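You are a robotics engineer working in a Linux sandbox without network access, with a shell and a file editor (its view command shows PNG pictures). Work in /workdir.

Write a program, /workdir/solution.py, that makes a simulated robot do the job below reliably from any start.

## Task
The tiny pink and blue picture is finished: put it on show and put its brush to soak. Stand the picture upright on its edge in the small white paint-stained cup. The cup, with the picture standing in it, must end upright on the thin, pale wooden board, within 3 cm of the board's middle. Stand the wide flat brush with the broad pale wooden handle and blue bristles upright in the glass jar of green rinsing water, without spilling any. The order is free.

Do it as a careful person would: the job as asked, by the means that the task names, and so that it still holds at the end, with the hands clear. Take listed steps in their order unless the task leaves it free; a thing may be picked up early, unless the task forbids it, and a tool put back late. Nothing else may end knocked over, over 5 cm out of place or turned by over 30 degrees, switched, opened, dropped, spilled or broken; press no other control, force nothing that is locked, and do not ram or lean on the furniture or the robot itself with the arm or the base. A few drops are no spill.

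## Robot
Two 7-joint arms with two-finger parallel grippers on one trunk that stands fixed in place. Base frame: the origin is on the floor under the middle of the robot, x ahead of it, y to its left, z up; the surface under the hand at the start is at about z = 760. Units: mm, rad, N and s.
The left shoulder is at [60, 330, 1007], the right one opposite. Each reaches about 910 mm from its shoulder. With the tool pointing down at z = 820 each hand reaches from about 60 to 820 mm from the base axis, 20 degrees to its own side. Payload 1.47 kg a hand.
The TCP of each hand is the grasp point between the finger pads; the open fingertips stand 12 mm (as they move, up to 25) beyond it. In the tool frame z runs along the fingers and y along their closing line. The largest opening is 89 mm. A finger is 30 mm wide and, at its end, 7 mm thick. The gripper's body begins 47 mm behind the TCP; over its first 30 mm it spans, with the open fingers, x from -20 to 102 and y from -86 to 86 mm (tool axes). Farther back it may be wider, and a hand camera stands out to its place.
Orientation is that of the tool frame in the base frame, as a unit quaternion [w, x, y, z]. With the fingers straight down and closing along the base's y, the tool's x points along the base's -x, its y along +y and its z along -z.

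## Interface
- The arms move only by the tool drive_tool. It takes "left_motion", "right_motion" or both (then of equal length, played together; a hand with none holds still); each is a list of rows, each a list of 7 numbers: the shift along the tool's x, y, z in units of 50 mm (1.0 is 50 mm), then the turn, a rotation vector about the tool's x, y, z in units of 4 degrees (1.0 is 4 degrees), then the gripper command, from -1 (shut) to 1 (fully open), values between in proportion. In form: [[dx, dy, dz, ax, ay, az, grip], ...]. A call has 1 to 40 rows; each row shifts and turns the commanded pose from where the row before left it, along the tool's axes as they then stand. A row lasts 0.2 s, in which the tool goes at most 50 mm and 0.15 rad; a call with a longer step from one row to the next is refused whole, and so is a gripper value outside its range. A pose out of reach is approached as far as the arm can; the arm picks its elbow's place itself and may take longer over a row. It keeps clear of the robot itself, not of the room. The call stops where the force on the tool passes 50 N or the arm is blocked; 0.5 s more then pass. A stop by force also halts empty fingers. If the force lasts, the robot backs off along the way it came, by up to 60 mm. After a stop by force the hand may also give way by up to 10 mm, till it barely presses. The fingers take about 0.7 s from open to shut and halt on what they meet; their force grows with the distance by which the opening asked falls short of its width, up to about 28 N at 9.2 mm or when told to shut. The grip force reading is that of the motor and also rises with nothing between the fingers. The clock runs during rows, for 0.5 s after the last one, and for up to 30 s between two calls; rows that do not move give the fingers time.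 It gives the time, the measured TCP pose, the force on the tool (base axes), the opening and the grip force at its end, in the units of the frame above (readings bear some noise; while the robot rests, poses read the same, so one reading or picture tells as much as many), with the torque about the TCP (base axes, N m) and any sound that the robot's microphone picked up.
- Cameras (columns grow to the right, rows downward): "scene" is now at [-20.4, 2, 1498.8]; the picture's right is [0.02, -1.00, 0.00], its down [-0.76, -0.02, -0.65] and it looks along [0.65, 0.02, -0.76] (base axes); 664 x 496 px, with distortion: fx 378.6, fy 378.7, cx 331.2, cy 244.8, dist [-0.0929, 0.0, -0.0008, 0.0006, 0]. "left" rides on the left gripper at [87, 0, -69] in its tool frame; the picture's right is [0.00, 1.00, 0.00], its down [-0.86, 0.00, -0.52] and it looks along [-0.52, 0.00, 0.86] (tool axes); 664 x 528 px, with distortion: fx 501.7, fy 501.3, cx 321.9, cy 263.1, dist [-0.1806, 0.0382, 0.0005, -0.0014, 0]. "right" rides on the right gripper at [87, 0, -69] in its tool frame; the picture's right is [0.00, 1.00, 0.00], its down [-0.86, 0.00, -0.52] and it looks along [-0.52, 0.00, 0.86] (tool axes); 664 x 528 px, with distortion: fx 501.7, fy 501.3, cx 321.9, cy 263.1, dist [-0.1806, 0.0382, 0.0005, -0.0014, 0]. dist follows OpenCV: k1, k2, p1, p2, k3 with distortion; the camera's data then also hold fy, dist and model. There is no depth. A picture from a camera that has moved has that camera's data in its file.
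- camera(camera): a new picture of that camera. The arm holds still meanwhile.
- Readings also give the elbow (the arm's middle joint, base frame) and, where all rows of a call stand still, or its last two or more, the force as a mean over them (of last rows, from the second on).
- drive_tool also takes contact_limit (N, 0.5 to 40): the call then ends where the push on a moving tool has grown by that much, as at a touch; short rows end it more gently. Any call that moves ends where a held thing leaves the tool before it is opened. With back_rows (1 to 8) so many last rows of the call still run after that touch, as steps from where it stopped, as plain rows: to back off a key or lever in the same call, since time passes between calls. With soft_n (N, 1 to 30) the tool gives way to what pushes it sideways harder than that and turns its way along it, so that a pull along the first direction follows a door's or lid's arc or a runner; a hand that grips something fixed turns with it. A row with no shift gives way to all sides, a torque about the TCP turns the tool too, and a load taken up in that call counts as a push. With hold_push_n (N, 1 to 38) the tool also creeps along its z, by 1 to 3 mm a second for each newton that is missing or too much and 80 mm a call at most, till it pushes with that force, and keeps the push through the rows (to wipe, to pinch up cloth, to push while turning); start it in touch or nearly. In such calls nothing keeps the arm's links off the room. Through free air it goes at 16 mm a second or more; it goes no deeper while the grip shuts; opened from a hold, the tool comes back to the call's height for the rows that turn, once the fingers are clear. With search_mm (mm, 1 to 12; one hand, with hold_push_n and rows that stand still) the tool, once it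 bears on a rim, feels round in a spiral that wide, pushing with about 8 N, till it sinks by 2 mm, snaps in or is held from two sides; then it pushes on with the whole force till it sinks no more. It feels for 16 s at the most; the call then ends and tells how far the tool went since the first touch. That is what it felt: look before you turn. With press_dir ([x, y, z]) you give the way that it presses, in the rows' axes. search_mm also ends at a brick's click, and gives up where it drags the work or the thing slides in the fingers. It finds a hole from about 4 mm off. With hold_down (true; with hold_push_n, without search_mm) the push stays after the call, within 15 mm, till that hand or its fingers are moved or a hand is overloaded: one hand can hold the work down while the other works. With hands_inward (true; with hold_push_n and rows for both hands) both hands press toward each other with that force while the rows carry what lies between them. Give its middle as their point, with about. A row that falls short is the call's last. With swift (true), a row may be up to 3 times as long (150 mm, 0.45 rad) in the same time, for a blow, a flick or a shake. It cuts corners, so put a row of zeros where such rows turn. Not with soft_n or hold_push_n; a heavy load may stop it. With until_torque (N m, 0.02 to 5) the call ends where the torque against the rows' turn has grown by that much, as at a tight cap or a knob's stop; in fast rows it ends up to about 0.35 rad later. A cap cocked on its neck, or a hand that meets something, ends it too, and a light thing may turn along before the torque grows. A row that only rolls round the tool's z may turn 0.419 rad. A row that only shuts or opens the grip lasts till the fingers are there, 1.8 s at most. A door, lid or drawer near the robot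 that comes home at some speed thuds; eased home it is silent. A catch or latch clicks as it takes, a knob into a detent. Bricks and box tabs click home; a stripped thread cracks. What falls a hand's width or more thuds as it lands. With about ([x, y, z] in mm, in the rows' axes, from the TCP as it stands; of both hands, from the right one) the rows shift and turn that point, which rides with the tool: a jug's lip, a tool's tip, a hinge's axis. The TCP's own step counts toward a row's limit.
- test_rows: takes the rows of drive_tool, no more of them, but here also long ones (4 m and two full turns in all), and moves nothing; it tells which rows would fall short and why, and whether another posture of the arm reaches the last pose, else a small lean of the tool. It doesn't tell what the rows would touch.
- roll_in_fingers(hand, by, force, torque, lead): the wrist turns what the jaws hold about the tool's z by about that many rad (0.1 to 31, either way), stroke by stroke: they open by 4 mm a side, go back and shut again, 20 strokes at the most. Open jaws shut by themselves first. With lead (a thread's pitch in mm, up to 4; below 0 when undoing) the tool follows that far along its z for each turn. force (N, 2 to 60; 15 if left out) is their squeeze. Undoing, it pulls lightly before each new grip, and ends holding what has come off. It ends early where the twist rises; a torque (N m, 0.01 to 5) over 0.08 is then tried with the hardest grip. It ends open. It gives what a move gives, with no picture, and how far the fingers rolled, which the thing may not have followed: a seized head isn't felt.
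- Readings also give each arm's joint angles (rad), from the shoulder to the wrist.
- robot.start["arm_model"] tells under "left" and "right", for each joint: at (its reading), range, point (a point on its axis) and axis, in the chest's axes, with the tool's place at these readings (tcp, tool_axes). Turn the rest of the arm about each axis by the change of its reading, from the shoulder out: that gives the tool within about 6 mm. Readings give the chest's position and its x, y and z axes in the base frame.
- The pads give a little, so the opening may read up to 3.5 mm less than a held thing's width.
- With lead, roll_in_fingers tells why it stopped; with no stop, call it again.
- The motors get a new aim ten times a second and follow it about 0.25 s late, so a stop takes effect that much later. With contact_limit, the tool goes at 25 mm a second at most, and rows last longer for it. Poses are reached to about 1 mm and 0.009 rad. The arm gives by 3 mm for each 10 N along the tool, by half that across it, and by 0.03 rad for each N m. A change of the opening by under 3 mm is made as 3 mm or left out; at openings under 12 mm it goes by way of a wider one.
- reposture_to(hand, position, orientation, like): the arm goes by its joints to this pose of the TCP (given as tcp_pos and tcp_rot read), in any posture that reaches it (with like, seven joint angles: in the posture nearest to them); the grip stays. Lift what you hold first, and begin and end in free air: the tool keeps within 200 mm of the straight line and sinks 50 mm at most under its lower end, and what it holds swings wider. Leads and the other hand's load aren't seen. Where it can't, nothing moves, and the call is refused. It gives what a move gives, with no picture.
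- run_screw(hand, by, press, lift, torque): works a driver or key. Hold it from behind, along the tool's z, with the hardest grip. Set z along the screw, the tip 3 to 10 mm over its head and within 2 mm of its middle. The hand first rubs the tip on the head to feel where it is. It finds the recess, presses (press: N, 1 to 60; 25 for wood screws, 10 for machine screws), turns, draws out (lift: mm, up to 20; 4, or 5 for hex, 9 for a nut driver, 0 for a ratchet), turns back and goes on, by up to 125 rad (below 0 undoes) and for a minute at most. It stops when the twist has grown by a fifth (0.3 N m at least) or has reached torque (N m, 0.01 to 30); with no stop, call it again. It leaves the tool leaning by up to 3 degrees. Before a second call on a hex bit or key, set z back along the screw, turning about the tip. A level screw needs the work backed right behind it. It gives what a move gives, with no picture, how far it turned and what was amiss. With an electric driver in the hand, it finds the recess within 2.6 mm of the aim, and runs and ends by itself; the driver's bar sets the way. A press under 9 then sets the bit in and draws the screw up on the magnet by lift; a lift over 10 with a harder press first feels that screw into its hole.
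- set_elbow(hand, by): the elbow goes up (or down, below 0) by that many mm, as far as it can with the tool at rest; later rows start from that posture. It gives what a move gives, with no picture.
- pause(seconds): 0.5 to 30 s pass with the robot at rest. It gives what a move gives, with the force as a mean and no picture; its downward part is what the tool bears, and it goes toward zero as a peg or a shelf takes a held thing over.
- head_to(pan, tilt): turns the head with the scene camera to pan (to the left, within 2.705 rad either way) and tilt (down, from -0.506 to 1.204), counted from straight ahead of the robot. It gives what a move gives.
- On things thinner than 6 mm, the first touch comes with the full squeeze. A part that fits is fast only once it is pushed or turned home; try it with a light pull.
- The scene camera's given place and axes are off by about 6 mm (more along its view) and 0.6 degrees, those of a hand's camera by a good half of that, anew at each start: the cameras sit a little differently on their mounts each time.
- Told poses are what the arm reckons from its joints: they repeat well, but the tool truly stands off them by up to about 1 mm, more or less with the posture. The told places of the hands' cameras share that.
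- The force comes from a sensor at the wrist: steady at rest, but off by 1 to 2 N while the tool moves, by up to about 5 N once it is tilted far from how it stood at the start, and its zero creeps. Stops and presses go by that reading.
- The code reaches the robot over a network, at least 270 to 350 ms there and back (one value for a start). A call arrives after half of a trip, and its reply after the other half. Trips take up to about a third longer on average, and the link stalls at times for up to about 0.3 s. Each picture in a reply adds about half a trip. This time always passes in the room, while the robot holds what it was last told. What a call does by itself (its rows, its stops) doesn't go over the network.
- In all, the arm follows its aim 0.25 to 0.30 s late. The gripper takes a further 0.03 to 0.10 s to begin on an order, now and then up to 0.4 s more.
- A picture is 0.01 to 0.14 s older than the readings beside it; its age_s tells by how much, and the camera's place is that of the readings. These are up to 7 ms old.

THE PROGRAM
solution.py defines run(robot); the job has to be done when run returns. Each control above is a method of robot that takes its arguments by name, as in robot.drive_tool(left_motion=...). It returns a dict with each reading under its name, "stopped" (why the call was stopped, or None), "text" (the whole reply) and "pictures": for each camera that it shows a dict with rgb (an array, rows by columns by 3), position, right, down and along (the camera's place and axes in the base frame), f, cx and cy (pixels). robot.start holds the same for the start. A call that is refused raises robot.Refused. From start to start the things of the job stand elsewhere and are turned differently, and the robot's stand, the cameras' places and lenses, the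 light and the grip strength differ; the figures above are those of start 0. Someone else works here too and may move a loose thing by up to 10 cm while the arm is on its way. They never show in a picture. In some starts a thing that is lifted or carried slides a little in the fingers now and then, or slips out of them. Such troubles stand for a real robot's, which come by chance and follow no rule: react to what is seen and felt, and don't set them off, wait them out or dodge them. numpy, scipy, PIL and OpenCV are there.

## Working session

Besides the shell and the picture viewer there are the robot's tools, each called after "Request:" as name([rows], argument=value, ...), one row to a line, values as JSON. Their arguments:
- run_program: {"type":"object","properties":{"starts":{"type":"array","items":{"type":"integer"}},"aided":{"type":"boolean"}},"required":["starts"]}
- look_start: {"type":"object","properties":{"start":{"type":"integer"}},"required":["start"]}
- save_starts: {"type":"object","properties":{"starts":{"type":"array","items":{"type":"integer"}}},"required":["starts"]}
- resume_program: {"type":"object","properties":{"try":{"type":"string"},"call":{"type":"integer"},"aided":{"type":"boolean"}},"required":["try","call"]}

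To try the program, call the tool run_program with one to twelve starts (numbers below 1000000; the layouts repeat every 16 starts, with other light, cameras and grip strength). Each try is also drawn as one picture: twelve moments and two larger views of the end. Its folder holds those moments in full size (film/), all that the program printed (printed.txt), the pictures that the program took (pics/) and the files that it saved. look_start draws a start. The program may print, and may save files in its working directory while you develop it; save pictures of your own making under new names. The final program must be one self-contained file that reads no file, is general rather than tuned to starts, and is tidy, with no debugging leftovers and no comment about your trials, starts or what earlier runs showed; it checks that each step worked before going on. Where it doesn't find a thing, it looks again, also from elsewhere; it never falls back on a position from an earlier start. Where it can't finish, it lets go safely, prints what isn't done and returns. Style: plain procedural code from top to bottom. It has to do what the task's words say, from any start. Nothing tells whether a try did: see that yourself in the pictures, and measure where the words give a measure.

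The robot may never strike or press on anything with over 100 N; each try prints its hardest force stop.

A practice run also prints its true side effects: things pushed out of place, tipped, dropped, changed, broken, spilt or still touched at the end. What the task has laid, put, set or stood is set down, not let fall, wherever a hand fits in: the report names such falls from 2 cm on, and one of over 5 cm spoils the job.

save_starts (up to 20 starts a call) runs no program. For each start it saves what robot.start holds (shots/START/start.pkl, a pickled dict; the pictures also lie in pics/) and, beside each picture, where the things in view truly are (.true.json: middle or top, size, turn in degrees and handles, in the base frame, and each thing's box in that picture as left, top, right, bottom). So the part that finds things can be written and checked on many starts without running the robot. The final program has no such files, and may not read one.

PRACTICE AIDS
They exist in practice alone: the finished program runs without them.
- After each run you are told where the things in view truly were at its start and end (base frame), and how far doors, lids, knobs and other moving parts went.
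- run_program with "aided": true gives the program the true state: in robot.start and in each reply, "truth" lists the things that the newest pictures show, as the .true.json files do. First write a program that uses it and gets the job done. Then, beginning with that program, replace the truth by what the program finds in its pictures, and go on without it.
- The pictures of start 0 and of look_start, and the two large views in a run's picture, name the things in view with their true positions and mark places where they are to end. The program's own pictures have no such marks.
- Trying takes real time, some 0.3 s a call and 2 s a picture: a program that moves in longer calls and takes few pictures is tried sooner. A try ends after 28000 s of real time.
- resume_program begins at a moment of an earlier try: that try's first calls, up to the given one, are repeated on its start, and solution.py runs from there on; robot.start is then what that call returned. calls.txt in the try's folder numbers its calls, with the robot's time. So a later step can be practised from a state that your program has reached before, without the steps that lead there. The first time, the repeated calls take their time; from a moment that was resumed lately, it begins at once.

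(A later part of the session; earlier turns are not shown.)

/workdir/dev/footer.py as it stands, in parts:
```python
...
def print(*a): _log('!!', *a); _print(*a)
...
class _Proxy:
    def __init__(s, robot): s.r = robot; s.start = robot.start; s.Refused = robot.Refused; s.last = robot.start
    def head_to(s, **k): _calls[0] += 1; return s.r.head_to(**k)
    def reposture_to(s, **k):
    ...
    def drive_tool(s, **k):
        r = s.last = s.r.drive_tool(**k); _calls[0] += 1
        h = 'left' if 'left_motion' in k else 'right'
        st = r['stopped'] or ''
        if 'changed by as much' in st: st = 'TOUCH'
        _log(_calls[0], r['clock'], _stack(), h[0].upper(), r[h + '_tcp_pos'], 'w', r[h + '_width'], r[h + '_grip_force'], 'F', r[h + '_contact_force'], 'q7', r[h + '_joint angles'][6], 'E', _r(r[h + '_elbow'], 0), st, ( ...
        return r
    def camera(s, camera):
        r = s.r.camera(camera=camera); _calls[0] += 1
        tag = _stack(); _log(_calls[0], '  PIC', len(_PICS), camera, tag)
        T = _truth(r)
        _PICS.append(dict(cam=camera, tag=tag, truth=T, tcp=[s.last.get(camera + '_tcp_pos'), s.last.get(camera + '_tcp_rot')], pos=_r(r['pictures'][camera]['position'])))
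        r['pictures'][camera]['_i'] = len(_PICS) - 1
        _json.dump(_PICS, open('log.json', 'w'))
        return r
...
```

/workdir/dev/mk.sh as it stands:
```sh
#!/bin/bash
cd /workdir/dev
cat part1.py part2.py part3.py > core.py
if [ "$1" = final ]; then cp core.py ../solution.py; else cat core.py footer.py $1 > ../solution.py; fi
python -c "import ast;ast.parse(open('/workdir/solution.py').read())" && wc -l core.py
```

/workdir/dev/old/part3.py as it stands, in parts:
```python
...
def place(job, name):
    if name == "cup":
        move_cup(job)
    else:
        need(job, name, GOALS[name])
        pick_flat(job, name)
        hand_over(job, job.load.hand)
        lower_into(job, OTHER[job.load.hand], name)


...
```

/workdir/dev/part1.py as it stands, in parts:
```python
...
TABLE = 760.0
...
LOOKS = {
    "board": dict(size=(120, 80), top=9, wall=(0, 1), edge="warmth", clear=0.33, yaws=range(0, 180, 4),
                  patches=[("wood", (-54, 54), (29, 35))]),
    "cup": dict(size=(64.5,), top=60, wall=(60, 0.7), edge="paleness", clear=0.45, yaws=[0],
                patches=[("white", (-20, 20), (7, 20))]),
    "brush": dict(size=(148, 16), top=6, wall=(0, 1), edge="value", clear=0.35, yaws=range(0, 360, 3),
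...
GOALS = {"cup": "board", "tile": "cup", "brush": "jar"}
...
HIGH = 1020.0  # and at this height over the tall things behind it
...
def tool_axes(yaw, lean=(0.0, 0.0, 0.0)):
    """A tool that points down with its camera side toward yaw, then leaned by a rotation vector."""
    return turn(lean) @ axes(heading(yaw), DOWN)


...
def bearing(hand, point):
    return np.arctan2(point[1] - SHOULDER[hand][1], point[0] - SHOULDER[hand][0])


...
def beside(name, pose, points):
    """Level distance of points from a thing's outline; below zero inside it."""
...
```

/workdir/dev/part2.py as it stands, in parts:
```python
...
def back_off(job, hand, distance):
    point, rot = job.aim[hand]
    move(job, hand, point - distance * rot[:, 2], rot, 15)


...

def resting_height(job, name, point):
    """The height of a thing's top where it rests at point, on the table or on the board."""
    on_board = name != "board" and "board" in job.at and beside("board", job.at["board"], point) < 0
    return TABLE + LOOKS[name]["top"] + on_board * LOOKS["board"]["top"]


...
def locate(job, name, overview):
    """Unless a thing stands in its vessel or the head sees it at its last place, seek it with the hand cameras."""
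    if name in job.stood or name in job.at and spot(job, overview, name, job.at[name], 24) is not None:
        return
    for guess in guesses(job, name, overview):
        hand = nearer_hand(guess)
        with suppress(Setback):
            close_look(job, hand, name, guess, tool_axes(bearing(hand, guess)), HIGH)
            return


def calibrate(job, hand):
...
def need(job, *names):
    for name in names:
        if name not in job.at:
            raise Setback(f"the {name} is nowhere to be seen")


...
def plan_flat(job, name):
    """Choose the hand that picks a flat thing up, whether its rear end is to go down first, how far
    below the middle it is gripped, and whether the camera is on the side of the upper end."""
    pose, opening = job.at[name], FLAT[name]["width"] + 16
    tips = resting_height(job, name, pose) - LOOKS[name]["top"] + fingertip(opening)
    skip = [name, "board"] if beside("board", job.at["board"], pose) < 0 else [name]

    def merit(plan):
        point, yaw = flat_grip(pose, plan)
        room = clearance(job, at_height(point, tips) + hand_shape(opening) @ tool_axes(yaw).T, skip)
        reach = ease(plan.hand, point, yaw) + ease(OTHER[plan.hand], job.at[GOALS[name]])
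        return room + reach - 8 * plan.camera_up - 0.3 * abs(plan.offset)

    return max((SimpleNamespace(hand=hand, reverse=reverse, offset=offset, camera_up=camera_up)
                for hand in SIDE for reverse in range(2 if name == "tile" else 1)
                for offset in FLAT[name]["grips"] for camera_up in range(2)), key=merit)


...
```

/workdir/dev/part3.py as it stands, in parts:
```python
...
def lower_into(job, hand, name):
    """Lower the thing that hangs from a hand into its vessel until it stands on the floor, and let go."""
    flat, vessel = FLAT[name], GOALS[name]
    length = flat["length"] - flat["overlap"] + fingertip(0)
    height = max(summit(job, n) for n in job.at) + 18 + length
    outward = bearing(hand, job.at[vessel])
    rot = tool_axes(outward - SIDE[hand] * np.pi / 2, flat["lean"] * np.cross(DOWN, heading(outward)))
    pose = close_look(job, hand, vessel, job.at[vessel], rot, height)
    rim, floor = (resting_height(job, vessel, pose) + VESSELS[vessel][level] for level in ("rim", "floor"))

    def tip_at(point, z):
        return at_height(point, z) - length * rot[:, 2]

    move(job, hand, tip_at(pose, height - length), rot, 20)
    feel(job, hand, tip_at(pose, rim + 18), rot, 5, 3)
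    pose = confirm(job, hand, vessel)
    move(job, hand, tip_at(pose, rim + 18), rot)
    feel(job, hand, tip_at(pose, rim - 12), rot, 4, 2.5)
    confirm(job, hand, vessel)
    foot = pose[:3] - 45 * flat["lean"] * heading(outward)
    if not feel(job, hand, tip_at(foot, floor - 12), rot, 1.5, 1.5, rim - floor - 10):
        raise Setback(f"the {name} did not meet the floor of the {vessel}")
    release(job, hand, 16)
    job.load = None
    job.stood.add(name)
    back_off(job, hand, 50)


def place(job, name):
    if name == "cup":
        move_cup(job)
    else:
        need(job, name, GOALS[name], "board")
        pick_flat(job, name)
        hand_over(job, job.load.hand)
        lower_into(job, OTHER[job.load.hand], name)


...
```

```bash
cd /workdir/dev; python summ.py 016 | cut -c1-350; python summ.py 016 -s | grep -v '^01\|scene' | cut -c1-140; grep -B5 -A8 'has slipped' ../runs/016_start27/log.txt | cut -c1-170; echo; grep -n 'truth tile\|lower_into' ../runs/016_start18/log.txt | cut -c1-160 | head -24
```

```text
016_start18 | b0.0 b0.0 b0.0 b0.313 w0.414 b0.0 b0.0 b0.0 b0.312 w0.407 | [60/p21] the tile is no longer in its place; [166/p52] DONE
016_start20 | b0.225 w0.095 b0.229 w0.097 | [140/p41] DONE
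016_start23 | b0.228 w0.381 b0.223 w0.379 | [148/p44] DONE
016_start27 | b0.232 w0.407 b0.228 w0.406 | [61/p21] the left hand did not get hold of the tile; [84/p25] the tile has slipped in the left hand; [178/p49] DONE
016_start30 | b0.144 w0.409 b0.182 w0.41 | [141/p41] DONE
016_start77 | b0.227 w0.342 b0.234 w0.349 | [140/p41] DONE
('cup_on_board/close_look', 'board', 'true') 12 med 0.39 min [(0.36, '016_start18:18'), (0.37, '016_start18:45')] maxerr 2.0
('cup_on_board/close_look', 'cup', 'true') 12 med 0.69 min [(0.52, '016_start23:39'), (0.55, '016_start77:36')] maxerr 1.5
('locate/close_look', 'board', 'true') 6 med 1.00 min [(0.99, '016_start77:1'), (1.0, '016_start18:1')] maxerr 5.7
('locate/close_look', 'brush', 'true') 6 med 1.00 min [(0.93, '016_start77:3'), (0.97, '016_start23:3')] maxerr 7.7
('locate/close_look', 'cup', 'true') 6 med 0.85 min [(0.46, '016_start23:2'), (0.78, '016_start20:2')] maxerr 6.9
('locate/close_look', 'jar', 'true') 6 med 0.66 min [(0.56, '016_start77:11'), (0.57, '016_start20:11')] maxerr 2.2
('locate/close_look', 'tile', 'true') 10 med 0.67 min [(0.45, '016_start20:10'), (0.52, '016_start77:10')] maxerr 2.1
('lower_into/close_look', 'cup', 'true') 6 med 0.64 min [(0.37, '016_start23:25'), (0.58, '016_start77:22')] maxerr 1.3
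('lower_into/close_look', 'jar', 'true') 6 med 0.45 min [(0.3, '016_start77:30'), (0.44, '016_start23:33')] maxerr 1.6
('lower_into/confirm', 'cup', 'true') 12 med 0.48 min [(0.28, '016_start23:27'), (0.32, '016_start23:26')] maxerr 1.5
('lower_into/confirm', 'jar', 'true') 12 med 0.59 min [(0.36, '016_start77:32'), (0.38, '016_start77:31')] maxerr 1.8
('move_cup/close_look', 'board', 'true') 6 med 1.00 min [(1.0, '016_start18:12'), (1.0, '016_start20:12')] maxerr 1.6
('move_cup/close_look', 'cup', 'true') 6 med 0.85 min [(0.79, '016_start23:16'), (0.8, '016_start18:13')] maxerr 1.9
('move_cup/confirm', 'board', 'true') 6 med 0.34 min [(0.29, '016_start23:18'), (0.31, '016_start30:15')] maxerr 1.9
('move_cup/confirm', 'cup', 'true') 6 med 0.79 min [(0.62, '016_start23:17'), (0.66, '016_start27:14')] maxerr 1.6
('pick_flat/close_look', 'brush', 'true') 6 med 1.00 min [(0.94, '016_start20:28'), (1.0, '016_start18:36')] maxerr 2.0
('pick_flat/close_look', 'tile', 'true') 9 med 0.82 min [(0.45, '016_start77:20'), (0.55, '016_start27:24')] maxerr 2.2
('pick_flat/confirm', 'brush', 'true') 6 med 1.00 min [(0.94, '016_start20:29'), (1.0, '016_start18:37')] maxerr 1.4
('pick_flat/confirm', 'tile', 'true') 9 med 0.76 min [(0.4, '016_start77:21'), (0.46, '016_start20:21')] maxerr 1.8
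('stands_inside', 'cup', 'true') 18 med 0.67 min [(0.44, '016_start18:34'), (0.5, '016_start18:50')] maxerr 1.6
('stands_inside', 'jar', 'true') 12 med 0.33 min [(0.19, '016_start77:41'), (0.27, '016_start20:41')] maxerr 5.2
('survey/calibrate', 'board', 'true') 15 med 1.00 min [(0.67, '016_start77:4'), (0.8, '016_start23:9')] maxerr 6.6
('survey/calibrate', 'brush', 'true') 15 med 1.00 min [(0.73, '016_start20:7'), (0.78, '016_start20:8')] maxerr 7.9
('survey/calibrate', 'cup', 'true') 9 med 0.87 min [(0.71, '016_start27:7'), (0.76, '016_start18:7')] maxerr 6.5
86 216.6 pick_flat/feel L [378.3, 4.3, 781.5] w 56.8 0.1 F [0.6, -0.2, 0.2] q7 2.793 E [177.0, 264.0, 1273.0] TOUCH 
87 217.7 pick_flat/move L [378.9, 4.5, 783.9] w 56.8 0.2 F [0.4, 0.4, 0.4] q7 2.787 E [176.0, 264.0, 1273.0]  
88 219.7 pick_flat/grip/set_fingers L [378.9, 4.4, 784.2] w 40.7 27.7 F [0.0, -0.2, -0.1] q7 2.78 E [175.0, 264.0, 1273.0]  
      plan_handover (array([378.99006099,   4.44900807, 764.41448912]),) [400.   0. 945.]
89 222.5 pick_flat/move L [379.3, 4.7, 933.9] w 0.0 4.2 F [-0.6, 0.0, -0.3] q7 2.618 E [94.0, 293.0, 1300.0] stopped in row 11 (left hand): the held thing left the tool; 
!! Setback: the tile has slipped in the left hand
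90 223.8 survey/park/rise L [379.4, 4.9, 955.5] w 0.0 22.7 F [-0.3, -0.2, 0.0] q7 2.606 E [87.0, 296.0, 1301.0]  
91 227.6 survey/park L [299.2, 520.1, 1019.4] w 0.0 22.9 F [0.0, -0.5, -0.2] q7 0.422 E [-107.0, 385.0, 1247.0]  
92   PIC 26 scene survey
      sfind board score 0.55 [551.0, -16.2, 769.0, 76] err [-7.0, -3.2, 0.0] next 0.13
      sfind cup score 0.44 [553.1, -15.2, 829.6, 0] err [-6.9, -3.2, 0.6] 
      sfind brush score 1.00 [241.9, -140.4, 763.8, 279] err [-5.1, -0.4, -2.2] 
      sfind tile score 0.97 [377.0, -9.2, 765.1, 105] err [-6.0, -2.2, 1.1] next 0.11
93 233.0 survey/locate/close_look R [395.0, 8.4, 1021.2] w 0.0 21.1 F [0.1, -0.6, 0.0] q7 -0.002 E [94.0, -294.0, 1301.0]  

4:      truth tile [324.0, 23.0, 762.0] tilt 0 yaw 59.0
104:      truth tile [406.0, 21.0, 762.0] tilt 0 yaw 67.0
145:88 216.2 lower_into/close_look L [457.1, 215.2, 955.9] w 3.8 23.8 F [0.2, 0.1, -0.3] q7 -1.573 E [56.0, 310.0, 1304.0]  
146:89   PIC 27 left lower_into/close_look
147:      truth tile [457.0, 216.0, 918.0] tilt 90 yaw 77.0
149:90 218.0 lower_into/move L [462.2, 239.5, 956.3] w 3.8 24.2 F [0.2, 0.4, -0.4] q7 -1.625 E [56.0, 312.0, 1304.0]  
150:91 220.5 lower_into/feel L [462.2, 239.4, 920.0] w 3.8 23.5 F [0.1, 0.4, -0.1] q7 -1.614 E [70.0, 313.0, 1304.0]  
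151:92   PIC 28 left lower_into/confirm
152:      truth tile [462.0, 240.0, 882.0] tilt 90 yaw 77.0
154:93 222.0 lower_into/move L [461.2, 240.6, 919.7] w 3.8 24.3 F [0.3, 0.3, -0.1] q7 -1.627 E [68.0, 314.0, 1304.0]  
155:94 224.5 lower_into/feel L [460.8, 240.2, 889.0] w 3.8 23.6 F [0.1, 0.1, -0.1] q7 -1.613 E [83.0, 315.0, 1303.0]  
156:95   PIC 29 left lower_into/confirm
157:      truth tile [461.0, 241.0, 851.0] tilt 90 yaw 77.0
159:96 232.0 lower_into/feel L [461.6, 239.9, 846.0] w 3.8 23.7 F [0.2, 0.1, 0.3] q7 -1.581 E [110.0, 319.0, 1300.0] TOUCH 
160:97 233.3 lower_into/release/set_fingers L [461.6, 239.9, 845.9] w 16.0 0.0 F [0.0, 0.3, -0.1] q7 -1.573 E [110.0, 319.0, 1300.0]  
161:98 234.9 lower_into/back_off/move L [461.3, 240.5, 896.1] w 16.0 0.0 F [0.2, 0.5, -0.7] q7 -1.607 E [80.0, 315.0, 1304.0]  
165:      truth tile [472.0, 237.0, 807.0] tilt 73 yaw 65.0
214:130 304.7 lower_into/close_look/rise L [399.2, 7.6, 1024.2] w 5.8 25.5 F [-0.8, -0.1, -0.2] q7 0.091 E [63.0, 399.0, 1297.0]  
215:131 309.7 lower_into/close_look L [495.4, 49.3, 1026.1] w 5.8 24.5 F [0.0, -0.1, -0.7] q7 -1.503 E [103.0, 305.0, 1301.0]  
216:132   PIC 38 left lower_into/close_look
219:133 311.5 lower_into/move L [518.4, 64.9, 1022.6] w 5.8 24.4 F [-0.2, -0.9, -1.0] q7 -1.588 E [110.0, 295.0, 1298.0]  
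220:134 312.7 lower_into/feel L [518.4, 64.9, 1022.9] w 5.8 24.9 F [-0.2, -0.3, -0.8] q7 -1.587 E [110.0, 295.0, 1298.0]  
221:135   PIC 39 left lower_into/confirm
224:136 314.2 lower_into/move L [518.4, 64.9, 1022.8] w 5.8 24.2 F [0.0, -0.2, -0.8] q7 -1.588 E [110.0, 295.0, 1298.0]  
```

```bash
cd /workdir/dev; sed -n '94,100p' ../runs/016_start18/calls.txt | cut -c1-150; cat > ../solution.py <<'E'
def run(robot):
    def t(tag):
        r = robot.camera(camera='left')
        print(tag, r['clock'], [(x['centre'], x['tilt'], x['yaw']) for x in r['truth'] if 'tile' in x['name']], r['left_tcp_pos'], r['left_tcp_rot'], r['left_width'], r['left_contact_force'])
    t('touch')
    g = 16 / 44.5 - 1
    robot.drive_tool(left_motion=[[0, 0, 0, 0, 0, 0, g]]); t('open')
    robot.pause(seconds=1); t('wait')
    robot.drive_tool(left_motion=[[0, 0, -0.25, 0, 0, 0, g]] * 4); t('back')
    robot.pause(seconds=2); t('wait')
E
```

```text
94 224.5 s drive_tool
95 224.8 s camera
96 232.0 s drive_tool
97 233.3 s drive_tool
98 234.9 s drive_tool
99 236.4 s drive_tool
100 240.8 s drive_tool
```

Request:
resume_program(try="016_start18", call=96, aided=true)

```text
start 18: the program crashed; ended at 233 s after 1 calls; force stops 0; side effects: picture tile is still touched; picture: runs/017_start18/film.png
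truly, at the start (base frame, mm): acrylic picture tile middle [324.0, 23.0, 762.0], turned 59.0 degrees; white mixing cup middle [413.0, -18.0, 790.0], turned -5.0 degrees; birch plaque middle [462.0, 242.0, 764.0], turned -176.0 degrees; flat wash brush middle [352.0, -87.0, 763.0], turned -10.0 degrees; rinsing jar middle [540.0, 51.0, 812.0], turned 67.0 degrees; crumpled paper wad middle [447.0, -226.0, 780.0], turned -90.0 degrees; slate bottle cap middle [612.0, -184.0, 857.0], turned -110.0 degrees; green yarn loop middle [485.0, -154.0, 765.0]; paint palette middle [314.0, -221.0, 765.0], turned -86.0 degrees; teal filbert brush middle [409.0, -282.0, 766.0], turned 25.0 degrees; blue pencil middle [506.0, -213.0, 763.0], turned 98.0 degrees; navy bottle cap middle [625.0, -251.0, 857.0], turned -50.0 degrees; grey crochet hook middle [514.0, -203.0, 763.0], turned 101.0 degrees; slate paint bottle middle [612.0, -184.0, 821.0], turned -110.0 degrees; rust bottle cap middle [662.0, -139.0, 857.0], turned -170.0 degrees; green round brush middle [313.0, -288.0, 763.0], turned 4.0 degrees
truly, at the end (base frame, mm): acrylic picture tile middle [461.0, 241.0, 808.0], turned 77.0 degrees; white mixing cup middle [461.0, 240.0, 799.0], turned 27.0 degrees; birch plaque middle [462.0, 242.0, 764.0], turned -176.0 degrees; flat wash brush middle [352.0, -87.0, 763.0], turned -10.0 degrees; rinsing jar middle [540.0, 51.0, 812.0], turned 67.0 degrees; sponge middle [470.0, 430.0, 776.0]; frosted mixing slab middle [320.0, 380.0, 763.0], turned -95.0 degrees; water mister middle [700.0, 240.0, 872.0], turned -90.0 degrees; unfinished landscape painting middle [305.0, -525.0, 766.0], turned -93.0 degrees; water mister trigger middle [700.0, 271.0, 940.0], turned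 to -0.0 degrees (shut 0.0, open 20.0); small test panel middle [285.0, -650.0, 762.0], turned -98.0 degrees; yellow yarn scrap middle [420.0, -402.0, 776.0]; grey mixing plate middle [345.0, -385.0, 760.0], turned -90.0 degrees; kitchen roll middle [690.0, 430.0, 875.0], turned -90.0 degrees; cream liner brush middle [324.0, -349.0, 764.0], turned 32.0 degrees; red lead box middle [422.0, -409.0, 767.0], turned -143.0 degrees
truly, parts that move: water mister trigger turns from 0 (shut) to 20 (open) degrees: -0 at the start, -0 to -0 on the way, -0 at the end
Traceback (most recent call last):
  File "solution.py", line 5, in run
    t('touch')
    ~^^^^^^^^^
  File "solution.py", line 4, in t
    print(tag, r['clock'], [(x['centre'], x['tilt'], x['yaw']) for x in r['truth'] if 'tile' in x['name']], r['left_tcp_pos'], r['left_tcp_rot'], r['left_width'], r['left_contact_force'])
               ~^^^^^^^^^
KeyError: 'clock'
```

```bash
cd /workdir/dev; cat > ../solution.py <<'E'
def run(robot):
    def t(tag, m):
        r = robot.camera(camera='left')
        print(tag, [(x['centre'], x['tilt'], x['yaw']) for x in r['truth'] if 'tile' in x['name']], m['left_tcp_pos'], m['left_tcp_rot'], m['left_width'], m['left_contact_force'])
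    t('touch', robot.start)
    g = 16 / 44.5 - 1
    t('open', robot.drive_tool(left_motion=[[0, 0, 0, 0, 0, 0, g]]))
    t('wait', robot.pause(seconds=1))
    t('back', robot.drive_tool(left_motion=[[0, 0, -0.25, 0, 0, 0, g]] * 4))
    t('wait', robot.pause(seconds=2))
E
```

```text
(no output)
```

Request:
resume_program(try="016_start18", call=96, aided=true)

```text
start 18: the program ran to its end; ended at 242 s after 9 calls; force stops 0; side effects: none; picture: runs/018_start18/film.png
truly, at the start (base frame, mm): acrylic picture tile middle [324.0, 23.0, 762.0], turned 59.0 degrees; white mixing cup middle [413.0, -18.0, 790.0], turned -5.0 degrees; birch plaque middle [462.0, 242.0, 764.0], turned -176.0 degrees; flat wash brush middle [352.0, -87.0, 763.0], turned -10.0 degrees; rinsing jar middle [540.0, 51.0, 812.0], turned 67.0 degrees; crumpled paper wad middle [447.0, -226.0, 780.0], turned -90.0 degrees; slate bottle cap middle [612.0, -184.0, 857.0], turned -110.0 degrees; green yarn loop middle [485.0, -154.0, 765.0]; paint palette middle [314.0, -221.0, 765.0], turned -86.0 degrees; teal filbert brush middle [409.0, -282.0, 766.0], turned 25.0 degrees; blue pencil middle [506.0, -213.0, 763.0], turned 98.0 degrees; navy bottle cap middle [625.0, -251.0, 857.0], turned -50.0 degrees; grey crochet hook middle [514.0, -203.0, 763.0], turned 101.0 degrees; slate paint bottle middle [612.0, -184.0, 821.0], turned -110.0 degrees; rust bottle cap middle [662.0, -139.0, 857.0], turned -170.0 degrees; green round brush middle [313.0, -288.0, 763.0], turned 4.0 degrees
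truly, at the end (base frame, mm): acrylic picture tile middle [461.0, 240.0, 808.0], turned 77.0 degrees; white mixing cup middle [461.0, 240.0, 799.0], turned 27.0 degrees; birch plaque middle [462.0, 242.0, 764.0], turned -176.0 degrees; flat wash brush middle [352.0, -87.0, 763.0], turned -10.0 degrees; rinsing jar middle [540.0, 51.0, 812.0], turned 67.0 degrees; sponge middle [470.0, 430.0, 776.0]; frosted mixing slab middle [320.0, 380.0, 763.0], turned -95.0 degrees; water mister middle [700.0, 240.0, 872.0], turned -90.0 degrees; water mister trigger middle [700.0, 271.0, 940.0], turned to -0.0 degrees (shut 0.0, open 20.0); unfinished landscape painting middle [305.0, -525.0, 766.0], turned -93.0 degrees; small test panel middle [285.0, -650.0, 762.0], turned -98.0 degrees; yellow yarn scrap middle [420.0, -402.0, 776.0]; grey mixing plate middle [345.0, -385.0, 760.0], turned -90.0 degrees; kitchen roll middle [690.0, 430.0, 875.0], turned -90.0 degrees; cream liner brush middle [324.0, -349.0, 764.0], turned 32.0 degrees; red lead box middle [422.0, -409.0, 767.0], turned -143.0 degrees
truly, parts that move: water mister trigger turns from 0 (shut) to 20 (open) degrees: -0 at the start, -0 to -0 on the way, -0 at the end
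touch [([461.0, 241.0, 808.0], 90, 77.0)] [461.7, 240.1, 845.9] [-0.001, -0.624, 0.782, -0.002] 3.8 [0.2, 0.1, 0.3]
open [([461.0, 240.0, 808.0], 90, 77.0)] [461.7, 240.1, 845.9] [-0.002, -0.624, 0.782, -0.002] 16.0 [0.3, 0.3, -0.1]
wait [([461.0, 240.0, 808.0], 90, 77.0)] [461.7, 240.1, 845.9] [-0.001, -0.624, 0.782, -0.002] 16.0 [0.2, 0.3, -0.3]
back [([461.0, 240.0, 808.0], 90, 77.0)] [461.6, 239.9, 895.9] [-0.001, -0.624, 0.781, -0.003] 16.0 [0.0, 0.4, -0.4]
wait [([461.0, 240.0, 808.0], 90, 77.0)] [461.4, 239.8, 895.6] [-0.002, -0.624, 0.782, -0.002] 16.0 [-0.2, 0.2, -0.3]
```

```bash
cd /workdir/dev; cp ../solution.py stub.py; ./mk.sh
```

```text
815 core.py
```

```bash
cd /workdir/dev; cat > ../solution.py <<'E'
def run(robot):
    for _ in range(3):
        r = robot.camera(camera='left')
        print([(x['centre'], x['tilt'], x['yaw']) for x in r['truth'] if 'tile' in x['name']])
        robot.pause(seconds=1)
E
```

```text
(no output)
```

Request:
resume_program(try="016_start18", call=98, aided=true)

```text
start 18: the program ran to its end; ended at 242 s after 6 calls; force stops 0; side effects: none; picture: runs/019_start18/film.png
truly, at the start (base frame, mm): acrylic picture tile middle [324.0, 23.0, 762.0], turned 59.0 degrees; white mixing cup middle [413.0, -18.0, 790.0], turned -5.0 degrees; birch plaque middle [462.0, 242.0, 764.0], turned -176.0 degrees; flat wash brush middle [352.0, -87.0, 763.0], turned -10.0 degrees; rinsing jar middle [540.0, 51.0, 812.0], turned 67.0 degrees; crumpled paper wad middle [447.0, -226.0, 780.0], turned -90.0 degrees; slate bottle cap middle [612.0, -184.0, 857.0], turned -110.0 degrees; green yarn loop middle [485.0, -154.0, 765.0]; paint palette middle [314.0, -221.0, 765.0], turned -86.0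 degrees; teal filbert brush middle [409.0, -282.0, 766.0], turned 25.0 degrees; blue pencil middle [506.0, -213.0, 763.0], turned 98.0 degrees; navy bottle cap middle [625.0, -251.0, 857.0], turned -50.0 degrees; grey crochet hook middle [514.0, -203.0, 763.0], turned 101.0 degrees; slate paint bottle middle [612.0, -184.0, 821.0], turned -110.0 degrees; rust bottle cap middle [662.0, -139.0, 857.0], turned -170.0 degrees; green round brush middle [313.0, -288.0, 763.0], turned 4.0 degrees
truly, at the end (base frame, mm): acrylic picture tile middle [472.0, 237.0, 807.0], turned 65.0 degrees; white mixing cup middle [462.0, 239.0, 799.0], turned 27.0 degrees; birch plaque middle [462.0, 242.0, 764.0], turned -176.0 degrees; flat wash brush middle [352.0, -87.0, 763.0], turned -10.0 degrees; rinsing jar middle [540.0, 51.0, 812.0], turned 67.0 degrees; sponge middle [470.0, 430.0, 776.0]; frosted mixing slab middle [320.0, 380.0, 763.0], turned -95.0 degrees; water mister middle [700.0, 240.0, 872.0], turned -90.0 degrees; water mister trigger middle [700.0, 271.0, 940.0], turned to -0.0 degrees (shut 0.0, open 20.0); unfinished landscape painting middle [305.0, -525.0, 766.0], turned -93.0 degrees; small test panel middle [285.0, -650.0, 762.0], turned -98.0 degrees; yellow yarn scrap middle [420.0, -402.0, 776.0]; grey mixing plate middle [345.0, -385.0, 760.0], turned -90.0 degrees; kitchen roll middle [690.0, 430.0, 875.0], turned -90.0 degrees; cream liner brush middle [324.0, -349.0, 764.0], turned 32.0 degrees; red lead box middle [422.0, -409.0, 767.0], turned -143.0 degrees
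truly, parts that move: water mister trigger turns from 0 (shut) to 20 (open) degrees: -0 at the start, -0 to -0 on the way, -0 at the end
[([472.0, 237.0, 807.0], 73, 65.0)]
[([472.0, 237.0, 807.0], 73, 65.0)]
[([472.0, 237.0, 807.0], 73, 65.0)]
```

```bash
cd /workdir/dev; ./mk.sh; sed -n '160,168p' ../runs/016_start18/log.txt | cut -c1-160
```

```text
815 core.py
97 233.3 lower_into/release/set_fingers L [461.6, 239.9, 845.9] w 16.0 0.0 F [0.0, 0.3, -0.1] q7 -1.573 E [110.0, 319.0, 1300.0]  
98 234.9 lower_into/back_off/move L [461.3, 240.5, 896.1] w 16.0 0.0 F [0.2, 0.5, -0.7] q7 -1.607 E [80.0, 315.0, 1304.0]  
99 236.4 survey/park/rise L [461.6, 239.6, 954.3] w 16.0 0.1 F [0.2, 0.3, -0.8] q7 -1.623 E [56.0, 313.0, 1304.0]  
100 240.8 survey/park L [300.1, 519.8, 1022.3] w 16.0 0.1 F [0.3, 0.2, 0.0] q7 -0.075 E [-19.0, 234.0, 1277.0]  
101   PIC 30 scene survey
      truth tile [472.0, 237.0, 807.0] tilt 73 yaw 65.0
      sfind board score 0.48 [448.0, 245.8, 771.1, 3] err [-14.0, 3.8, 2.1] 
      sfind cup score 0.29 [451.7, 244.3, 829.9, 0] err [-10.3, 5.3, 0.9] next 0.24
      sfind brush score 1.00 [336.9, -81.8, 766.1, 349] err [-15.1, 5.2, 0.1] 
```

```bash
cd /workdir/dev; python - <<'E'
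def sub(s,a,b):
    assert s.count(a)==1,(a,s.count(a))
    return s.replace(a,b)
p=open('part3.py').read()
p=sub(p,'''    job.stood.add(name)
    back_off(job, hand, 50)''','''    job.stood.add(name)
    job.robot.pause(seconds=2)  # it settles between the open fingers
    back_off(job, hand, 50)''')
p=sub(p,'need(job, name, GOALS[name], "board")','need(job, name, GOALS[name])')
open('part3.py','w').write(p)
p=open('part2.py').read()
p=sub(p,'''tool_axes(bearing(hand, guess)), HIGH)
            return
''','''tool_axes(bearing(hand, guess)), HIGH)
            return
    job.at.pop(name, None)
''')
p=sub(p,'''    skip = [name, "board"] if beside("board", job.at["board"], pose) < 0 else [name]
''','''    skip = [name, "board"] if on_board(job, pose) else [name]
''')
p=sub(p,'''def resting_height(job, name, point):
    """The height of a thing's top where it rests at point, on the table or on the board."""
    on_board = name != "board" and "board" in job.at and beside("board", job.at["board"], point) < 0
    return TABLE + LOOKS[name]["top"] + on_board * LOOKS["board"]["top"]
''','''def on_board(job, point):
    return "board" in job.at and beside("board", job.at["board"], point) < 0


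def resting_height(job, name, point):
    """The height of a thing's top where it rests at point, on the table or on the board."""
    return TABLE + LOOKS[name]["top"] + (LOOKS["board"]["top"] if name != "board" and on_board(job, point) else 0)
''')
open('part2.py','w').write(p)
p=open('footer.py').read()
p=sub(p,"    def head_to(s, **k):","    def pause(s, **k): _calls[0] += 1; return s.r.pause(**k)\n    def head_to(s, **k):")
open('footer.py','w').write(p)
E
./mk.sh final; awk 'length>120{print FILENAME": "FNR": "length}' ../solution.py; sed -n '1,62p;270,470p' ../solution.py
```

```text
820 core.py
../solution.py: 282: 121
"""Stand the picture tile in the cup, the cup on the board, and the brush in the jar.

The cup goes to the board first. The tile and the brush lie flat, so one hand picks each of them up
from above and tilts it, and the other hand takes it by its upper end and lowers it into its vessel.
Lengths are in mm and angles in rad. The pose of a thing is (x, y, height of its top face, yaw).
"""
from contextlib import suppress
from types import SimpleNamespace

import cv2
import numpy as np
from scipy import ndimage
from scipy.spatial.transform import Rotation

TABLE = 760.0
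TABLE_TINT = np.array([1.07, 1.0, 0.855])
DOWN = np.array([0.0, 0.0, -1.0])
SIDE = {"left": 1.0, "right": -1.0}
OTHER = {"left": "right", "right": "left"}

# How each thing looks: the size and height of the face that is sought (for the jar, its water), the
# depth and taper of the wall under that face, the picture channel in which its outline stands out,
# the score of a clear match, the yaws to try in degrees, and its colour patches as (colour, range
# along it, range to each side).
LOOKS = {
    "board": dict(size=(120, 80), top=9, wall=(0, 1), edge="warmth", clear=0.33, yaws=range(0, 180, 4),
                  patches=[("wood", (-54, 54), (29, 35))]),
    "cup": dict(size=(64.5,), top=60, wall=(60, 0.7), edge="paleness", clear=0.45, yaws=[0],
                patches=[("white", (-20, 20), (7, 20))]),
    "brush": dict(size=(148, 16), top=6, wall=(0, 1), edge="value", clear=0.35, yaws=range(0, 360, 3),
                  patches=[("wood", (-68, 18), (0, 3)), ("white", (30, 48), (0, 3)), ("blue", (59, 69), (0, 3))]),
    "tile": dict(size=(68, 40), top=4, wall=(0, 1), edge="b", clear=0.28, yaws=range(0, 180, 6),
                 patches=[("blue", (-28, 28), (0, 3)), ("pink", (-28, 28), (14, 17))]),
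    "jar": dict(size=(77,), top=56, wall=(50, 1), edge="g", clear=0.3, yaws=[0],
                patches=[("water", (-25, 25), (8, 25))]),
}
FAINT = 0.1  # the score that is enough to see a thing again at its last place
CELL = 2.0

# How the flat things are held: their measures, how far below the middle the first hand may grip, how
# much of the upper end the second hand takes, and the lean at which they are left in their vessel.
FLAT = {
    "tile": dict(length=68, width=41, thick=4, grips=(12,), overlap=20, lean=0.0),
    "brush": dict(length=148, width=16, thick=6, grips=(5, -22, 32), overlap=30, lean=0.19),
}
# The vessels' rim and inner floor, counted from the face that is sought.
VESSELS = {"cup": dict(rim=0, floor=-56), "jar": dict(rim=49, floor=-51)}
GOALS = {"cup": "board", "tile": "cup", "brush": "jar"}

SHOULDER = {"left": (60.0, 330.0), "right": (60.0, -330.0)}
PARKED_JOINTS = [0.2, -0.8, -0.6, 2.4, -0.4, 1.4, 0.4]
HOVER = 955.0  # at this height a hand and what it carries flat pass over the work
HIGH = 1020.0  # and at this height over the tall things behind it
HANDOVER_SPOTS = [(x, y, 945.0) for x in (400, 450, 500) for y in range(-80, 121, 40)]
SEARCH_SPOTS = [(x, y) for x in (450, 300, 600) for y in (0, 180, -180)]
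CUP_OPENING, CUP_WIDTH, CUP_SQUEEZE = 80.0, 61.5, 57.0
CUP_CARRY = 845.0  # the cup is carried low, round the jar
TRIES = 6


class Setback(Exception):
    """A step did not work out; the job goes on from a new look at the table."""
            del job.grips[hand]
            raise Setback(f"the {name} has slipped in the {hand} hand")


def drive(job, hand, point, rot, step=40.0, **options):
    """Drive straight toward a pose, never swinging the camera past the shoulder; tells if it got there."""
    point = np.asarray(point, float)
    start, start_rot = job.aim[hand]
    (yaw0, lean0), (yaw1, lean1) = yaw_and_lean(start_rot), yaw_and_lean(rot)
    wound = bearing(hand, start) + SIDE[hand] * job.readings[hand + "_joint angles"][6]
    yaw0 = wound + wrap(yaw0 - wound)
    yaw1 = bearing(hand, point) + wrap(yaw1 - bearing(hand, point))
    count = 1 + int(max(np.linalg.norm(point - start) / step, (abs(yaw1 - yaw0) + np.linalg.norm(lean1 - lean0)) / 0.14))
    poses = [(start + t * (point - start), tool_axes(yaw0 + t * (yaw1 - yaw0), lean0 + t * (lean1 - lean0)))
             for t in np.linspace(0, 1, count + 1)]
    rows = np.array([[*(rot_a.T @ (b - a) / 50), *(np.degrees(turn_between(rot_a, rot_b)) / 4),
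                      job.opening[hand] / 44.5 - 1] for (a, rot_a), (b, rot_b) in zip(poses, poses[1:])])
    for first in range(0, count, 40):
        job.readings = job.robot.drive_tool(**{hand + "_motion": rows[first:first + 40].tolist()}, **options)
        if job.readings["stopped"]:
            break
    now, now_rot = measured(job, hand)
    shift, twist = now - point, turn_between(rot, now_rot)
    arrived = not job.readings["stopped"] and np.linalg.norm(shift) < 3.5 and np.linalg.norm(twist) < 0.04
    # Rows count from the commanded pose, which the readings give only with noise.
    job.aim[hand] = (point + shift / 2, rot @ turn(twist / 2)) if arrived else (now, now_rot)
    check_grip(job, hand)
    return arrived


def move(job, hand, point, rot, step=40.0):
    """Go through free air, and make sure of having arrived."""
    if not drive(job, hand, point, rot, step):
        if job.readings["stopped"] or not drive(job, hand, point, rot, step):
            raise Setback(f"the {hand} hand did not get to {np.round(point)}")


def feel(job, hand, point, rot, step, force, leeway=0.0):
    """Creep toward a pose; tells if it touched, which it may only within leeway of the pose."""
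    for _ in range(2):
        if drive(job, hand, point, rot, step, contact_limit=force):
            return False
        if job.readings["stopped"] and np.linalg.norm(job.aim[hand][0] - point) < leeway:
            return True
    raise Setback(f"the {hand} hand was stopped early at {np.round(job.aim[hand][0])}")


def set_fingers(job, hand, opening):
    job.opening[hand] = opening
    job.readings = job.robot.drive_tool(**{hand + "_motion": [[0, 0, 0, 0, 0, 0, opening / 44.5 - 1]]})
    return job.readings[hand + "_width"]


def grip(job, hand, name, width, squeeze=0.0):
    """Close the fingers toward squeeze; they have to come to rest at the thing's width."""
    opening = job.opening[hand]
    if abs(set_fingers(job, hand, squeeze) - width) > 2.5:
        set_fingers(job, hand, opening)
        raise Setback(f"the {hand} hand did not get hold of the {name}")
    job.grips[hand] = (name, width)


def release(job, hand, opening):
    job.grips.pop(hand, None)
    if set_fingers(job, hand, opening) < opening - 4:
        set_fingers(job, hand, opening)


def back_off(job, hand, distance):
    point, rot = job.aim[hand]
    move(job, hand, point - distance * rot[:, 2], rot, 15)


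def rise(job, hand, height=HOVER):
    point, rot = job.aim[hand]
    if point[2] < height - 5:
        drive(job, hand, at_height(point, height), rot, 20)


def park(job, hand):
    """Take a hand to its own side, out of the other's way and the head's view, and undo its elbow's drift."""
    berth = np.array([300.0, 520.0 * SIDE[hand], HIGH])
    if apart(job.aim[hand][0], berth) > 20:
        rise(job, hand)
        arrived = drive(job, hand, berth, tool_axes(bearing(hand, berth)))
        if arrived and abs(job.readings[hand + "_elbow"][1] - SHOULDER[hand][1]) > 100:
            with suppress(job.robot.Refused):
                job.readings = job.robot.reposture_to(hand=hand, position=job.readings[hand + "_tcp_pos"],
                                                      orientation=job.readings[hand + "_tcp_rot"], like=PARKED_JOINTS)
            job.aim[hand] = measured(job, hand)


# ---------------------------------------------------------------- looking

def look(job, camera):
    pic = job.robot.camera(camera=camera)["pictures"][camera]
    pic = dict(pic, **{key: np.array(pic[key], float) for key in ("position", "right", "down", "along")})
    pic["calibrated"] = camera in job.camera_shift
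    if pic["calibrated"]:
        pic["position"] += measured(job, camera)[1] @ job.camera_shift[camera]
    return add_channels(pic, job.gains[camera])


def on_board(job, point):
    return "board" in job.at and beside("board", job.at["board"], point) < 0


def resting_height(job, name, point):
    """The height of a thing's top where it rests at point, on the table or on the board."""
    return TABLE + LOOKS[name]["top"] + (LOOKS["board"]["top"] if name != "board" and on_board(job, point) else 0)


def matches(job, pic, name, centre, span):
    """Where a thing may rest within span of centre, as (score from 0 to 1, pose), the best first."""
    eye, found = pic["position"], []
    for guess, colour in rough_matches(pic, name, at_height(centre, resting_height(job, name, centre)), span):
        guess[:3] = eye + (guess[:3] - eye) * (resting_height(job, name, guess) - eye[2]) / (guess[2] - eye[2])
        pose, fit = fit_outline(pic, name, guess)
        found.append((colour * fit ** 2, pose))
    return sorted((match for match in found if match[0] >= FAINT), key=lambda match: -match[0])


def spot(job, pic, name, centre, span):
    """The pose of a thing within span of centre, or None; a faint match counts only at its last place."""
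    for score, pose in matches(job, pic, name, centre, span)[:1]:
        last = job.at.get(name)
        if name == "tile" and last is not None:  # it looks the same from both ends
            pose[3] = last[3] + wrap(2 * (pose[3] - last[3])) / 2
        leeway = 6 + 0.03 * np.linalg.norm(pose[:3] - pic["position"])
        if score >= LOOKS[name]["clear"] or last is not None and apart(pose, last) < leeway:
            return pose
    return None


def view_from(job, hand, point, rot, height):
    """Go over a point, as near as the arm reaches with ease, and take a picture."""
    park(job, OTHER[hand])
    rise(job, hand, height)
    excess = max(0, apart(point, SHOULDER[hand]) - 650)
    drive(job, hand, at_height(point, height) - excess * heading(bearing(hand, point)), rot)
    return look(job, hand)


def close_look(job, hand, name, guess, rot, height=HOVER):
    """Measure a thing from above, changing the viewpoint if glare hides it or it is off centre."""
    for shift in ((25, 0, 0), (0, 55, 0), (0, -55, 0), (-30, 0, 0)):
        point = guess[:3] + rot @ np.subtract(shift, (0, 0, height - guess[2]))
        pose = spot(job, view_from(job, hand, point, rot, height), name, guess, 130)
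        if pose is not None:
            job.at[name] = pose
            if apart(pose, guess) < 25:
                return pose
            guess = pose
    raise Setback(f"the {name} is not where it was seen")


def confirm(job, hand, name):
    """Make sure from where the hand is that a thing is still in its place, and give that place."""
    pose = spot(job, look(job, hand), name, job.at[name], 110)
    if pose is None or apart(pose, job.at[name]) > 10:
        raise Setback(f"the {name} is no longer in its place")
    return pose


def nearer_hand(point):
    return min(SIDE, key=lambda hand: apart(point, SHOULDER[hand]))


def guesses(job, name, overview):
    """Where a thing may be: its last place, what the head sees, then what the hands see all over the table."""
    if name in job.at:
        yield job.at[name]
    for _, pose in matches(job, overview, name, (480, 40), 360)[:3]:
        yield pose
    for point in SEARCH_SPOTS:
        hand = nearer_hand(point)
        pic = view_from(job, hand, point, tool_axes(bearing(hand, point)), HIGH)
        for _, pose in matches(job, pic, name, point, 180)[:1]:
            yield pose


def locate(job, name, overview):
    """Unless a thing stands in its vessel or the head sees it at its last place, seek it with the hand cameras."""
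    if name in job.stood or name in job.at and spot(job, overview, name, job.at[name], 24) is not None:
        return
    for guess in guesses(job, name, overview):
        hand = nearer_hand(guess)
        with suppress(Setback):
            close_look(job, hand, name, guess, tool_axes(bearing(hand, guess)), HIGH)
            return
    job.at.pop(name, None)


def calibrate(job, hand):
    """Find how the hand's camera sits off its given place, by seeing one thing from three sides."""
    for name in sorted(job.at, key=lambda name: abs(apart(job.at[name], SHOULDER[hand]) - 450)):
        terms, errors, place = [], [], job.at[name]
        for swing in np.array([2.1, 0.0, -2.1]) * np.copysign(1, SIDE[hand] * job.readings[hand + "_joint angles"][6]):
            rot = tool_axes(bearing(hand, place) + swing)
            pose = spot(job, view_from(job, hand, place[:3] + 25 * rot[:, 0], rot, HOVER), name, place, 50)
            if pose is not None:
```

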